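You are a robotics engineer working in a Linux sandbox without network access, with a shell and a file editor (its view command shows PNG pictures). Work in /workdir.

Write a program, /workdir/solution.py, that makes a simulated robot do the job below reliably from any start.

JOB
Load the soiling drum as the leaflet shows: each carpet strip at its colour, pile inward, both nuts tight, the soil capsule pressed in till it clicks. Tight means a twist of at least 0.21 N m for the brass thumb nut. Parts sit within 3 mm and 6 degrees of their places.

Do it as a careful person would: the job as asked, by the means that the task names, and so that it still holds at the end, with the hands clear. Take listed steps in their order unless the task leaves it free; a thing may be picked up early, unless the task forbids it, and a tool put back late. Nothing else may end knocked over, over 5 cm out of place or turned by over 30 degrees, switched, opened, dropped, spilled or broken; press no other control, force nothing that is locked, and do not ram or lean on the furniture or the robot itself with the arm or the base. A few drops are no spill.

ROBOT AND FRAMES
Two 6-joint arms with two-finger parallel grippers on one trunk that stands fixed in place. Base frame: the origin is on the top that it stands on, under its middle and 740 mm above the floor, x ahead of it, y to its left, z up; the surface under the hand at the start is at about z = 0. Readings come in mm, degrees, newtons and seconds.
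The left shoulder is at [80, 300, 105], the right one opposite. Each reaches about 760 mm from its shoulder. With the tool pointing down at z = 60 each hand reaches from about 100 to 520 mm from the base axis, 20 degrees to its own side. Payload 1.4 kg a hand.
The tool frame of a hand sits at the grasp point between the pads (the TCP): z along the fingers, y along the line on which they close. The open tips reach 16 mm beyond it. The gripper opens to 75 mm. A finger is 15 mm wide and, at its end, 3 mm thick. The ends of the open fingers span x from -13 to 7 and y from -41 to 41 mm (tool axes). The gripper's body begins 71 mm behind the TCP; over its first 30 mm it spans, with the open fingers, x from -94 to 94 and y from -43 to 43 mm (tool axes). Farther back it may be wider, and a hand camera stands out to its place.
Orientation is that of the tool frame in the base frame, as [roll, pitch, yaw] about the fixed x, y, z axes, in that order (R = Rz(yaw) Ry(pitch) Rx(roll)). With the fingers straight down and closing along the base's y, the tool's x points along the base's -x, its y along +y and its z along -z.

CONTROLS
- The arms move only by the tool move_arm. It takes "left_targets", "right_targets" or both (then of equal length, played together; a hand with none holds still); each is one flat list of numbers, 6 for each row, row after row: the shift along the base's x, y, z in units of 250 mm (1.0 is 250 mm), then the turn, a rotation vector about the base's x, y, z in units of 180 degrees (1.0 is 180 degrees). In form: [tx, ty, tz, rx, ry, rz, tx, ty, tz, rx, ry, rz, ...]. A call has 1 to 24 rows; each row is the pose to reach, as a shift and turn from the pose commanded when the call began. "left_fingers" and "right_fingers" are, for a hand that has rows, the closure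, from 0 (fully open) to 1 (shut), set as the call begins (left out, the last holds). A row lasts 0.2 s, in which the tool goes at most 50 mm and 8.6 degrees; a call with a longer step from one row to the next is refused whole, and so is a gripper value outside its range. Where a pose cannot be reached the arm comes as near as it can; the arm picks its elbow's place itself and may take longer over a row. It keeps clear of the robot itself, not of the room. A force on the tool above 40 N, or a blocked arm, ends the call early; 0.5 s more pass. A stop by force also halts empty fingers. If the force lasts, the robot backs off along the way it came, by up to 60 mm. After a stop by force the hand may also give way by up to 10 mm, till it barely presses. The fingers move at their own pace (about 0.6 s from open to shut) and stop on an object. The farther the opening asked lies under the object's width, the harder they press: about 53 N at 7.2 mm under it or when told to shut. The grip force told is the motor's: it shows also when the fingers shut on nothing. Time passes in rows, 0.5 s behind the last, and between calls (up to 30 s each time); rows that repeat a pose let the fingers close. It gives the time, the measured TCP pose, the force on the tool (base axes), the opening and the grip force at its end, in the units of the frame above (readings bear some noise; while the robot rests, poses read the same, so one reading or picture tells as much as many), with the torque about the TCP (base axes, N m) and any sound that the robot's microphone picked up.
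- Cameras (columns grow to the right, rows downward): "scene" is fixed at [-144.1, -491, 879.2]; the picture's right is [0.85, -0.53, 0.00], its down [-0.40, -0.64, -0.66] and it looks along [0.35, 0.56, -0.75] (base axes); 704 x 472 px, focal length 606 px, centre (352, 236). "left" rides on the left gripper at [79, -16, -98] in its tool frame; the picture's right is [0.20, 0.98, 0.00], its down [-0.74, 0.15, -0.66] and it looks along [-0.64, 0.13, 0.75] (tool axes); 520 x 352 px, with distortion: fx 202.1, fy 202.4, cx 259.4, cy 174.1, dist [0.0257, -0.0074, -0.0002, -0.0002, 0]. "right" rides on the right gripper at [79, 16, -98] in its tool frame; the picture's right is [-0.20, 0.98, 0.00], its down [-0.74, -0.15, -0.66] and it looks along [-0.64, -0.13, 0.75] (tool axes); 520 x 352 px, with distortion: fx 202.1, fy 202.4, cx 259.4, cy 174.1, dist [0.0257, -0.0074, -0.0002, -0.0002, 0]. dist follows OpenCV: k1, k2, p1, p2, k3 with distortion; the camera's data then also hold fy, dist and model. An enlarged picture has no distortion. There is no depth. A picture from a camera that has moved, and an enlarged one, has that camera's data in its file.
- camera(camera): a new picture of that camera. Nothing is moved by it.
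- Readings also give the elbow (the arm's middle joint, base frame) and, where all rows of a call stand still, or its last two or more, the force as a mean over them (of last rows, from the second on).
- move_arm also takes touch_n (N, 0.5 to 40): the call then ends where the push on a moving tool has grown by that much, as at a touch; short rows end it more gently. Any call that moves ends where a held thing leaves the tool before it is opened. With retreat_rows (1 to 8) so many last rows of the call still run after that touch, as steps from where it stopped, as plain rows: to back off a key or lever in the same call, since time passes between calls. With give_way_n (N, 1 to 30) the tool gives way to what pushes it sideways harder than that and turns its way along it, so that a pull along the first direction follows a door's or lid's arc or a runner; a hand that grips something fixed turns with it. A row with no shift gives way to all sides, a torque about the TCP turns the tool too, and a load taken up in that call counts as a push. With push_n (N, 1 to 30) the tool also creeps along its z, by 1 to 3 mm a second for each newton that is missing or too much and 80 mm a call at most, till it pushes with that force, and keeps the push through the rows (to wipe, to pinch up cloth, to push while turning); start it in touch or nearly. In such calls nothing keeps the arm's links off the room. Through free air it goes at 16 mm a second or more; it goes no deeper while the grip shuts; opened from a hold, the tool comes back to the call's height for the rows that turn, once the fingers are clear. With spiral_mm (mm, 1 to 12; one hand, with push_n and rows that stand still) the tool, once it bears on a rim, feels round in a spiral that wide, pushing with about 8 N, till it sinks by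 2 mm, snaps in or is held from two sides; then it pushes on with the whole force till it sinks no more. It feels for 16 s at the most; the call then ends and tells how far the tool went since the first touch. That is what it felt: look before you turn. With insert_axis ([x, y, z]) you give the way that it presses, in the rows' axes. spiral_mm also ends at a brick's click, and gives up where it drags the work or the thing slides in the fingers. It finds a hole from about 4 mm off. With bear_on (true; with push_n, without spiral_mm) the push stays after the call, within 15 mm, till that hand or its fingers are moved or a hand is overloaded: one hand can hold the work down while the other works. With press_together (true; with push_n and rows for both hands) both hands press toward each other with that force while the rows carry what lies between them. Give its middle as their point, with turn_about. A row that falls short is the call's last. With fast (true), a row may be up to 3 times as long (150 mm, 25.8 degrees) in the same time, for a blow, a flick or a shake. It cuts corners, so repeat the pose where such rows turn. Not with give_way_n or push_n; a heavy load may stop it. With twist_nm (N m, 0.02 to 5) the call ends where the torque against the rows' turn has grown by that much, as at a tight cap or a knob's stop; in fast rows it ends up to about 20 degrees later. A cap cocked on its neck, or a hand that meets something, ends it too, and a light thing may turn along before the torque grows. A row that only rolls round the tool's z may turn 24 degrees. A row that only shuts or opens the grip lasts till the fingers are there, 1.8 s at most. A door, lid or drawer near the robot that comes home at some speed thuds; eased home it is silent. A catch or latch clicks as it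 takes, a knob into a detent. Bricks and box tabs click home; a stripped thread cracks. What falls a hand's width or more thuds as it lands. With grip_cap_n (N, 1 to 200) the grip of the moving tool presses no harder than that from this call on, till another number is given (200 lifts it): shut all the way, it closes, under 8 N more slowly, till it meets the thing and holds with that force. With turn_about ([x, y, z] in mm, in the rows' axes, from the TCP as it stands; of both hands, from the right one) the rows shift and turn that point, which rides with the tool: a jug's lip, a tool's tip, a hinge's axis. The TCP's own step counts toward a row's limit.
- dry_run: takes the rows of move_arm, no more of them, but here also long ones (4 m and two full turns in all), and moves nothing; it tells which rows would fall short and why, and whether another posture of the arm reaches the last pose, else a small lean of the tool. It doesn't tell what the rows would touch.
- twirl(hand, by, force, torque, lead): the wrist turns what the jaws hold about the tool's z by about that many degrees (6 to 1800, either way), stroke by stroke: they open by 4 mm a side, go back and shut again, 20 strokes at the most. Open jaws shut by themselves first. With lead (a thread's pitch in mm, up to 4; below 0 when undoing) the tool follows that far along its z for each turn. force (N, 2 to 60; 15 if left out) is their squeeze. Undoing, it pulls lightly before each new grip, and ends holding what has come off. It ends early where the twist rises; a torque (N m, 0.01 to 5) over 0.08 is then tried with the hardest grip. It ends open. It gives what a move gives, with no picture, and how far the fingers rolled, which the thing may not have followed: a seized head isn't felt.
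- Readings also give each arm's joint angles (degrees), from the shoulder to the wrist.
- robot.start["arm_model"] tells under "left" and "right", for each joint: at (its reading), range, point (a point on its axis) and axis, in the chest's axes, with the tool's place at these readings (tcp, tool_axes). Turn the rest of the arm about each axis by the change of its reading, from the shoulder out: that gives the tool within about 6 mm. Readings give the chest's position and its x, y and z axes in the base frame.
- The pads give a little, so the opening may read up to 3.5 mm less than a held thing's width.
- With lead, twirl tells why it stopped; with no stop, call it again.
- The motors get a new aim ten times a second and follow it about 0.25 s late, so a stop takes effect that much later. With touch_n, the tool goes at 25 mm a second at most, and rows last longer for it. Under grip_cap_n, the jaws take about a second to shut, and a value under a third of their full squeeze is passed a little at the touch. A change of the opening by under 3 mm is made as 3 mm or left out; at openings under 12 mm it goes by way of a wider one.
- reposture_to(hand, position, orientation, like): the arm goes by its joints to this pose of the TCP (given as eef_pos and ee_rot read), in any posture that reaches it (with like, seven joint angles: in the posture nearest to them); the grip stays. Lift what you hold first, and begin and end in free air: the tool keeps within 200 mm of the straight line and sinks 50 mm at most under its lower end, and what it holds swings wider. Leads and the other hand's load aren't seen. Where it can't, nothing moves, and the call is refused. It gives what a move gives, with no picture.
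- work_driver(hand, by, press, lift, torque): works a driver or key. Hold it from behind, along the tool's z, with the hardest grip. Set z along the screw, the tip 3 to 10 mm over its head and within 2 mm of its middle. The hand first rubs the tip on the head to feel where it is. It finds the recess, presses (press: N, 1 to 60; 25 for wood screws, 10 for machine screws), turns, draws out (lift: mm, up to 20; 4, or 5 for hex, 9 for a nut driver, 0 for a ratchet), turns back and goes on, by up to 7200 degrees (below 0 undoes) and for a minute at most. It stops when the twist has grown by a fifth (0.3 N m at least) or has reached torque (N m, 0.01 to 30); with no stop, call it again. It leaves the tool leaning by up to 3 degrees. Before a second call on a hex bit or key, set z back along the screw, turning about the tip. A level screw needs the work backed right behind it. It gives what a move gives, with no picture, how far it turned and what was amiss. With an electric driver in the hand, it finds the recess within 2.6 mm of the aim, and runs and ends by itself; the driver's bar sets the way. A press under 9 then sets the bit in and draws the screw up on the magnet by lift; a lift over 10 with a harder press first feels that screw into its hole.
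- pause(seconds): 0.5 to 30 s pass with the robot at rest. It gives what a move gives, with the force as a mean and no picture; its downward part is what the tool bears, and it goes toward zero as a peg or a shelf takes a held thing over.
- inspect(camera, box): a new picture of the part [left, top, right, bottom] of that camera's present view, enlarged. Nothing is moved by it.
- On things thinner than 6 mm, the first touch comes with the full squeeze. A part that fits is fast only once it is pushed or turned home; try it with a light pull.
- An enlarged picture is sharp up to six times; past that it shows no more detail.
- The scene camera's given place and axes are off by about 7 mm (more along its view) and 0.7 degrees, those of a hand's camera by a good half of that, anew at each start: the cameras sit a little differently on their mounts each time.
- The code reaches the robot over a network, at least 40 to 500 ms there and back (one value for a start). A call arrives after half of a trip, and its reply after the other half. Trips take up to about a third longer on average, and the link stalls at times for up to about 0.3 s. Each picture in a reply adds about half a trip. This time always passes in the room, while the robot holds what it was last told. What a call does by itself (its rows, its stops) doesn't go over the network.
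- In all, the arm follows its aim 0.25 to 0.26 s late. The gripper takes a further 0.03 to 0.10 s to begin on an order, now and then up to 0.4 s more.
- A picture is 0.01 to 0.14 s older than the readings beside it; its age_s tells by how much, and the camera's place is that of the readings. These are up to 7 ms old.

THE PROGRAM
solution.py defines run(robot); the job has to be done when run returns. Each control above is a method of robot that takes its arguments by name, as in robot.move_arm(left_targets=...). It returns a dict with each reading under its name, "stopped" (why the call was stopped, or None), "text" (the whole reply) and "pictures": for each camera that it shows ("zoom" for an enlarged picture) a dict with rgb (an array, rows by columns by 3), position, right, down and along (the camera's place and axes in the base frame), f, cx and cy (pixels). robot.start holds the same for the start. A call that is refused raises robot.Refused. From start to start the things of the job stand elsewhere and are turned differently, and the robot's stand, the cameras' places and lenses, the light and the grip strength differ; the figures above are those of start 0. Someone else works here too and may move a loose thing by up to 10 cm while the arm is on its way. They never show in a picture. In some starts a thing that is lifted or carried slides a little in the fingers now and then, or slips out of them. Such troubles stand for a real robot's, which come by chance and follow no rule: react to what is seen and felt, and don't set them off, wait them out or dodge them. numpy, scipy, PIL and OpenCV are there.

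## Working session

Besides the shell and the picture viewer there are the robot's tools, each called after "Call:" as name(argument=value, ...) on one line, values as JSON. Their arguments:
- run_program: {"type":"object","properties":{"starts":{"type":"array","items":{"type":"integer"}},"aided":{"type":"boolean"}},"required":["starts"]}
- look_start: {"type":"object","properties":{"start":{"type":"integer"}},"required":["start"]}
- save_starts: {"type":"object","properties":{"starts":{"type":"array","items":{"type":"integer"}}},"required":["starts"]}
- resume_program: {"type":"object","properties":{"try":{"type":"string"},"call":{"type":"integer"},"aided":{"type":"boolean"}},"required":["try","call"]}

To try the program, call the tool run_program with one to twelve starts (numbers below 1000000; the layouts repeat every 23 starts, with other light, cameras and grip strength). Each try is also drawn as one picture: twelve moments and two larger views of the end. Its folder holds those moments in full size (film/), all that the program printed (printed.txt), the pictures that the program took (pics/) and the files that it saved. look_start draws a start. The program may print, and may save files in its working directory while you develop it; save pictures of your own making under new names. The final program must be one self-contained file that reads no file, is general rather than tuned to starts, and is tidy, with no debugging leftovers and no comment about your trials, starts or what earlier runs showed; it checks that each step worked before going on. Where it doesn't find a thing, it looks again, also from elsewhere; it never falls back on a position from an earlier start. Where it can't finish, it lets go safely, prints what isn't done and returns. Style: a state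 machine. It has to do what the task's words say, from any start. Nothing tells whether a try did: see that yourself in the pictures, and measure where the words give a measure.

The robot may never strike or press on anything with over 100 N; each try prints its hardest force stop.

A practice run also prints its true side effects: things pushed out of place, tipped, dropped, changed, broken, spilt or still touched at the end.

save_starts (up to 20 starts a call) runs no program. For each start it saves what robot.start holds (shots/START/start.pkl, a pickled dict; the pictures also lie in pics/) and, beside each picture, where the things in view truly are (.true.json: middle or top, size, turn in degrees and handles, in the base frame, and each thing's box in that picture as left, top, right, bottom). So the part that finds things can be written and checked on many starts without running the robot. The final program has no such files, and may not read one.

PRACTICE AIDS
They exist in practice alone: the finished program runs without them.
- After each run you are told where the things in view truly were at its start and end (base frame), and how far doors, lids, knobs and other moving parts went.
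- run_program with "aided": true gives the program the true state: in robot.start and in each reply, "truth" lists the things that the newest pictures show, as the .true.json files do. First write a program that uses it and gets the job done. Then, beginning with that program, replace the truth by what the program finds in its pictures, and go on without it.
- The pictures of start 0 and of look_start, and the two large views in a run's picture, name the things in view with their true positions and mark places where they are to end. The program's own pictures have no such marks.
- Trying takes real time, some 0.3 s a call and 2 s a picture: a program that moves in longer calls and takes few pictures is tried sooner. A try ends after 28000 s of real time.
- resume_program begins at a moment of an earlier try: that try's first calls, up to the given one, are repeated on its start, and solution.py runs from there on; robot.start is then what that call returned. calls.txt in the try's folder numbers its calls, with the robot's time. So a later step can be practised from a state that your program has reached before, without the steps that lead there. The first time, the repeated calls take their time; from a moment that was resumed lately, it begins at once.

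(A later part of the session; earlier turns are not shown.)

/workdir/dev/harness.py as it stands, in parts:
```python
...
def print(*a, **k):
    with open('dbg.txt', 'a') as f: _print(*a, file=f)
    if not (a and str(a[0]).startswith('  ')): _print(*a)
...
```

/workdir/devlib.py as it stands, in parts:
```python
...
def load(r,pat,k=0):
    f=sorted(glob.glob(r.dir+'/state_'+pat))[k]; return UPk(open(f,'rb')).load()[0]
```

```bash
cd /workdir && cat dev/mend.py; echo ----; cat dev/tumonly.py; echo ----; for s in 400 401 402 403 404 405 406 407 408 409; do echo "== $s"; grep -E "check|tumbler|pinched|TRUE|true" runs/049_start$s/printed.txt | cut -c1-170 | tail -7; done; for d in 048_start3 057_start206 060_start455 063_start478; do echo "== $d"; grep -n -B1 -A14 "tumbler, check" runs/$d/printed.txt | grep -E "check|tumbler" | cut -c1-160; done
```

```text
def main(job):
    b=job.bench; p=job.part
    for a in (b.left,b.right): a.load_width=0.0
    def truth(): return [(t['centre'],t['yaw'],t['tilt']) for t in _D.get('truth',[]) if 'tumb' in t['name']]
    while job.state!='check': job.step()
    p.check(); print('start',truth())
    over=Tumbler.over
    for ang in (-20,-70,10):
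        sh=5*heading(p.approach()+ang)
        try:
            Tumbler.over=lambda s,z: pose(sh)@over(s,z); Tumbler.LOWEST_HAND_Z=61
            p.mend(); ok=p.check(); print('moved',ang,sh[:2],ok,truth())
            Tumbler.over=over; Tumbler.LOWEST_HAND_Z=51
            p.mend(); ok=p.check(); print('mended',ok,truth())
        except Trouble as e:
            print('trouble',e); p.let_go(); p.arm.lift(50); p.check()
----
def main(job):
    while job.state!='end':
        if job.parts and isinstance(job.part,Strip):
            job.parts=[p for p in job.parts if isinstance(p,Tumbler)]
        if job.state=='place' or job.failures>5:
            snap(job,'last'); print('DONE',job.state,job.failures)
            if job.part.in_hand(): job.part.put_back()
            return
        job.step()
----
== 400
DROP tumbler -1 [  82. -136.   40.]
tumbler, check: it is not in its place
seal ring, check: it is not in its place
lid, check: it is not in its place
thumb nut 2, check: it is not in its place
== 401
DROP tumbler -1 [ 137. -132.   55.]
tumbler, check: it is not in its place
seal ring, check: it is not in its place
== 402
tumbler, draw_out: it is no longer where it was
tumbler, find: a place is out of the right arm's reach
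tumbler, find: a place is out of the right arm's reach
tumbler, draw_out: it is no longer where it was
tumbler, find: a place is out of the right arm's reach
tumbler, draw_out: it is no longer where it was
Not done: tumbler, seal ring, lid, thumb nut 1, thumb nut 2, soil capsule
== 403
tumbler, find: it cannot be gripped where it lies
tumbler, find: it cannot be gripped where it lies
tumbler, find: it cannot be gripped where it lies
tumbler, find: it cannot be gripped where it lies
tumbler, find: it cannot be gripped where it lies
tumbler, find: it cannot be gripped where it lies
Not done: tumbler, seal ring, lid, thumb nut 1, thumb nut 2, soil capsule
== 404
DROP tumbler -1 [ 110. -140.   60.]
tumbler, check: it is not in its place
seal ring, check: it is not in its place
lid, check: it is not in its place
thumb nut 2, check: it is not in its place
== 405
DROP tumbler -1 [ 163. -213.   68.]
tumbler, check: it is not in its place
seal ring, check: it is not in its place
== 406
DROP tumbler -1 [ 159. -139.   63.]
tumbler, check: it is not in its place
seal ring, check: it is not in its place
== 407
DROP tumbler 0.11 [153. -96. 138.]
tumbler, check: it is not in its place
seal ring, check: it is not in its place
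lid, check: it is not in its place
thumb nut 2, check: it is not in its place
== 408
DROP tumbler -1 [ 178. -219.   89.]
tumbler, check: it is not in its place
seal ring, check: it is not in its place
lid, check: it is not in its place
thumb nut 2, check: it is not in its place
== 409
DROP tumbler -1 [ 211. -187.   77.]
tumbler, check: it is not in its place
seal ring, check: it is not in its place
== 048_start3
1:tumbler, check: it is not in its place
== 057_start206
1:tumbler, check: it is not in its place
2:tumbler, check: it is not in its place
4-seal ring, check: it is not in its place
== 060_start455
1:tumbler, check: it is not in its place
4-thumb nut 1, check: it is not in its place
7-thumb nut 2, check: it is not in its place
== 063_start478
1:tumbler, check: it is not in its place
```

```bash
cd /workdir && grep -E "^(mended|trouble|moved)" runs/*/printed.txt | cut -c1-170 | tail -50
```

```text
runs/042_start147/printed.txt:moved 0 [ 3.29 -3.07] True [([296.0, 108.0, 25.0], 28.0, 0)]
runs/042_start147/printed.txt:mended False [([296.0, 105.0, 25.0], 31.0, 0)]
runs/042_start147/printed.txt:moved 90 [3.07 3.29] False [([298.0, 106.0, 25.0], 31.0, 0)]
runs/042_start147/printed.txt:mended False [([298.0, 106.0, 25.0], 31.0, 0)]
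runs/042_start147/printed.txt:moved 180 [-3.29  3.07] False [([299.0, 107.0, 25.0], 31.0, 0)]
runs/042_start147/printed.txt:trouble the left hand met something
runs/042_start147/printed.txt:trouble the left hand met something
runs/042_start147/printed.txt:moved 45 [4.5  0.15] False [([298.0, 108.0, 25.0], 31.0, 0)]
runs/042_start147/printed.txt:mended False [([298.0, 108.0, 25.0], 32.0, 0)]
runs/042_start147/printed.txt:moved 200 [-4.14  1.76] False [([297.0, 108.0, 25.0], 31.0, 0)]
runs/042_start147/printed.txt:mended False [([298.0, 109.0, 25.0], 32.0, 0)]
runs/044_start147/printed.txt:moved 0 [ 3.29 -3.07] True [([294.0, 110.0, 25.0], 32.0, 0)]
runs/044_start147/printed.txt:mended True [([294.0, 109.0, 25.0], 31.0, 0)]
runs/044_start147/printed.txt:moved 90 [3.07 3.29] False [([298.0, 111.0, 25.0], 30.0, 0)]
runs/044_start147/printed.txt:mended True [([295.0, 109.0, 25.0], 32.0, 0)]
runs/044_start147/printed.txt:moved 180 [-3.29  3.07] False [([290.0, 112.0, 25.0], 31.0, 0)]
runs/044_start147/printed.txt:mended True [([294.0, 110.0, 25.0], 31.0, 0)]
runs/044_start147/printed.txt:moved 270 [-3.07 -3.29] True [([293.0, 108.0, 25.0], 34.0, 0)]
runs/044_start147/printed.txt:mended True [([295.0, 108.0, 25.0], 32.0, 0)]
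runs/045_start147/printed.txt:moved 0 [ 4.02 -3.75] True [([294.0, 110.0, 25.0], 31.0, 0)]
runs/045_start147/printed.txt:mended True [([295.0, 108.0, 25.0], 32.0, 0)]
runs/045_start147/printed.txt:moved 35 [ 5.45 -0.77] False [([299.0, 109.0, 25.0], 30.0, 0)]
runs/045_start147/printed.txt:mended True [([295.0, 110.0, 25.0], 32.0, 0)]
runs/045_start147/printed.txt:moved -40 [ 0.67 -5.46] True [([293.0, 108.0, 25.0], 32.0, 0)]
runs/045_start147/printed.txt:mended False [([296.0, 107.0, 25.0], 31.0, 0)]
runs/046_start147/printed.txt:moved -20 [ 2.27 -4.46] False [([297.0, 105.0, 25.0], 31.0, 0)]
runs/046_start147/printed.txt:mended True [([295.0, 108.0, 25.0], 18.0, 0)]
runs/046_start147/printed.txt:moved -70 [-1.96 -4.6 ] False [([293.0, 104.0, 25.0], 17.0, 0)]
runs/046_start147/printed.txt:trouble the grip missed
runs/046_start147/printed.txt:trouble it lies where the fingers cannot take it
runs/047_start147/printed.txt:moved -20 [ 2.27 -4.46] False [([297.0, 106.0, 25.0], 31.0, 0)]
runs/047_start147/printed.txt:mended True [([294.0, 110.0, 25.0], 31.0, 0)]
runs/047_start147/printed.txt:moved -70 [-1.96 -4.6 ] False [([292.0, 105.0, 25.0], 31.0, 0)]
runs/047_start147/printed.txt:mended True [([295.0, 110.0, 25.0], 32.0, 0)]
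runs/047_start147/printed.txt:moved 10 [ 4.19 -2.73] False [([298.0, 106.0, 25.0], 31.0, 0)]
runs/047_start147/printed.txt:mended True [([293.0, 111.0, 25.0], 31.0, 0)]
```

```bash
cd /workdir && ls start0/pics; f=$(ls shots/*/pics/*scene*.true.json | head -1); python3 -c "
import json,sys
for t in json.load(open('$f')) if isinstance(json.load(open('$f')),list) else json.load(open('$f')).values():
    print(str(t)[:420])
" | head -20
```

```text
000_left.json
000_left.png
000_right.json
000_right.png
000_scene.json
000_scene.png
0.0
[{'name': 'cream carpet strip', 'centre': [312.0, 285.0, 48.0], 'size': [50.0, 11.0, 86.0], 'yaw': -90.0, 'tilt': 3, 'foot_top_z': [5.0, 91.0], 'box': [330, 143, 347, 185]}, {'name': 'red carpet strip', 'centre': [312.0, 375.0, 48.0], 'size': [50.0, 11.0, 86.0], 'yaw': -90.0, 'tilt': 3, 'foot_top_z': [5.0, 91.0], 'box': [308, 119, 325, 163]}, {'name': 'cream carpet strip', 'centre': [358.0, 285.0, 48.0], 'size': [50.
```

View /workdir/runs/069_start243/film.png

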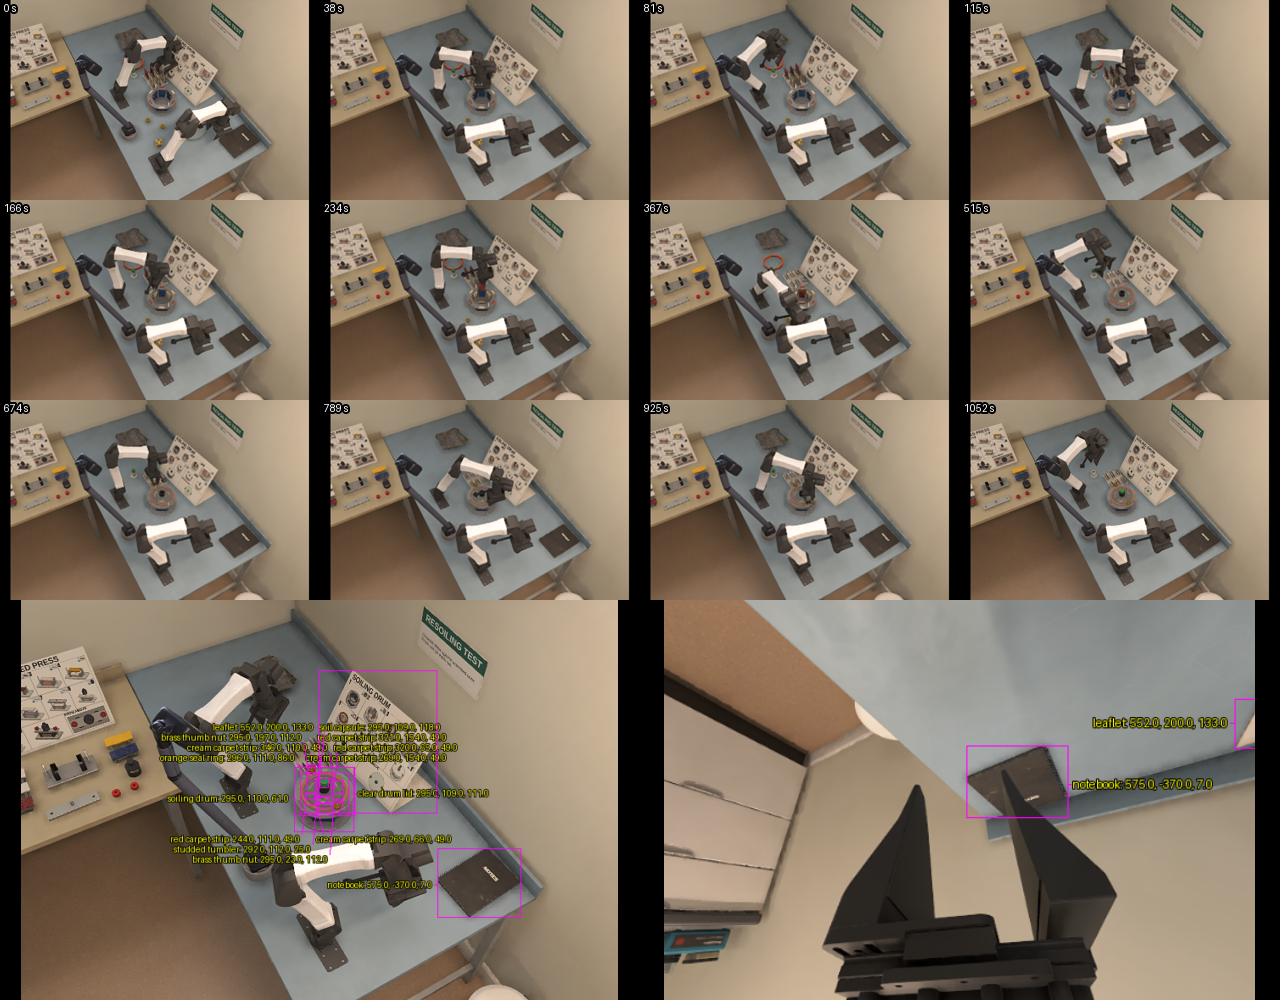

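```bash
cd /workdir && cmp solution.py runs/069_start258/solution.py && cmp solution.py runs/068_start235/solution.py && echo "solution.py is the file that was run" && python3 -m py_compile solution.py && grep -h -v "The drum is loaded" runs/06[89]_start*/printed.txt | sort | uniq -c
```

```text
solution.py is the file that was run
      1 lid, check: it is not in its place
      2 lid, pick: it is no longer where it was
      1 lid, place: it slipped out of the hand
      1 seal ring, check: it is not in its place
      2 seal ring, pick: it is no longer where it was
      1 soil capsule, secure: it is not pressed home
      1 thumb nut 1, draw_out: it is no longer where it was
      1 thumb nut 2, pick: it is no longer where it was
```

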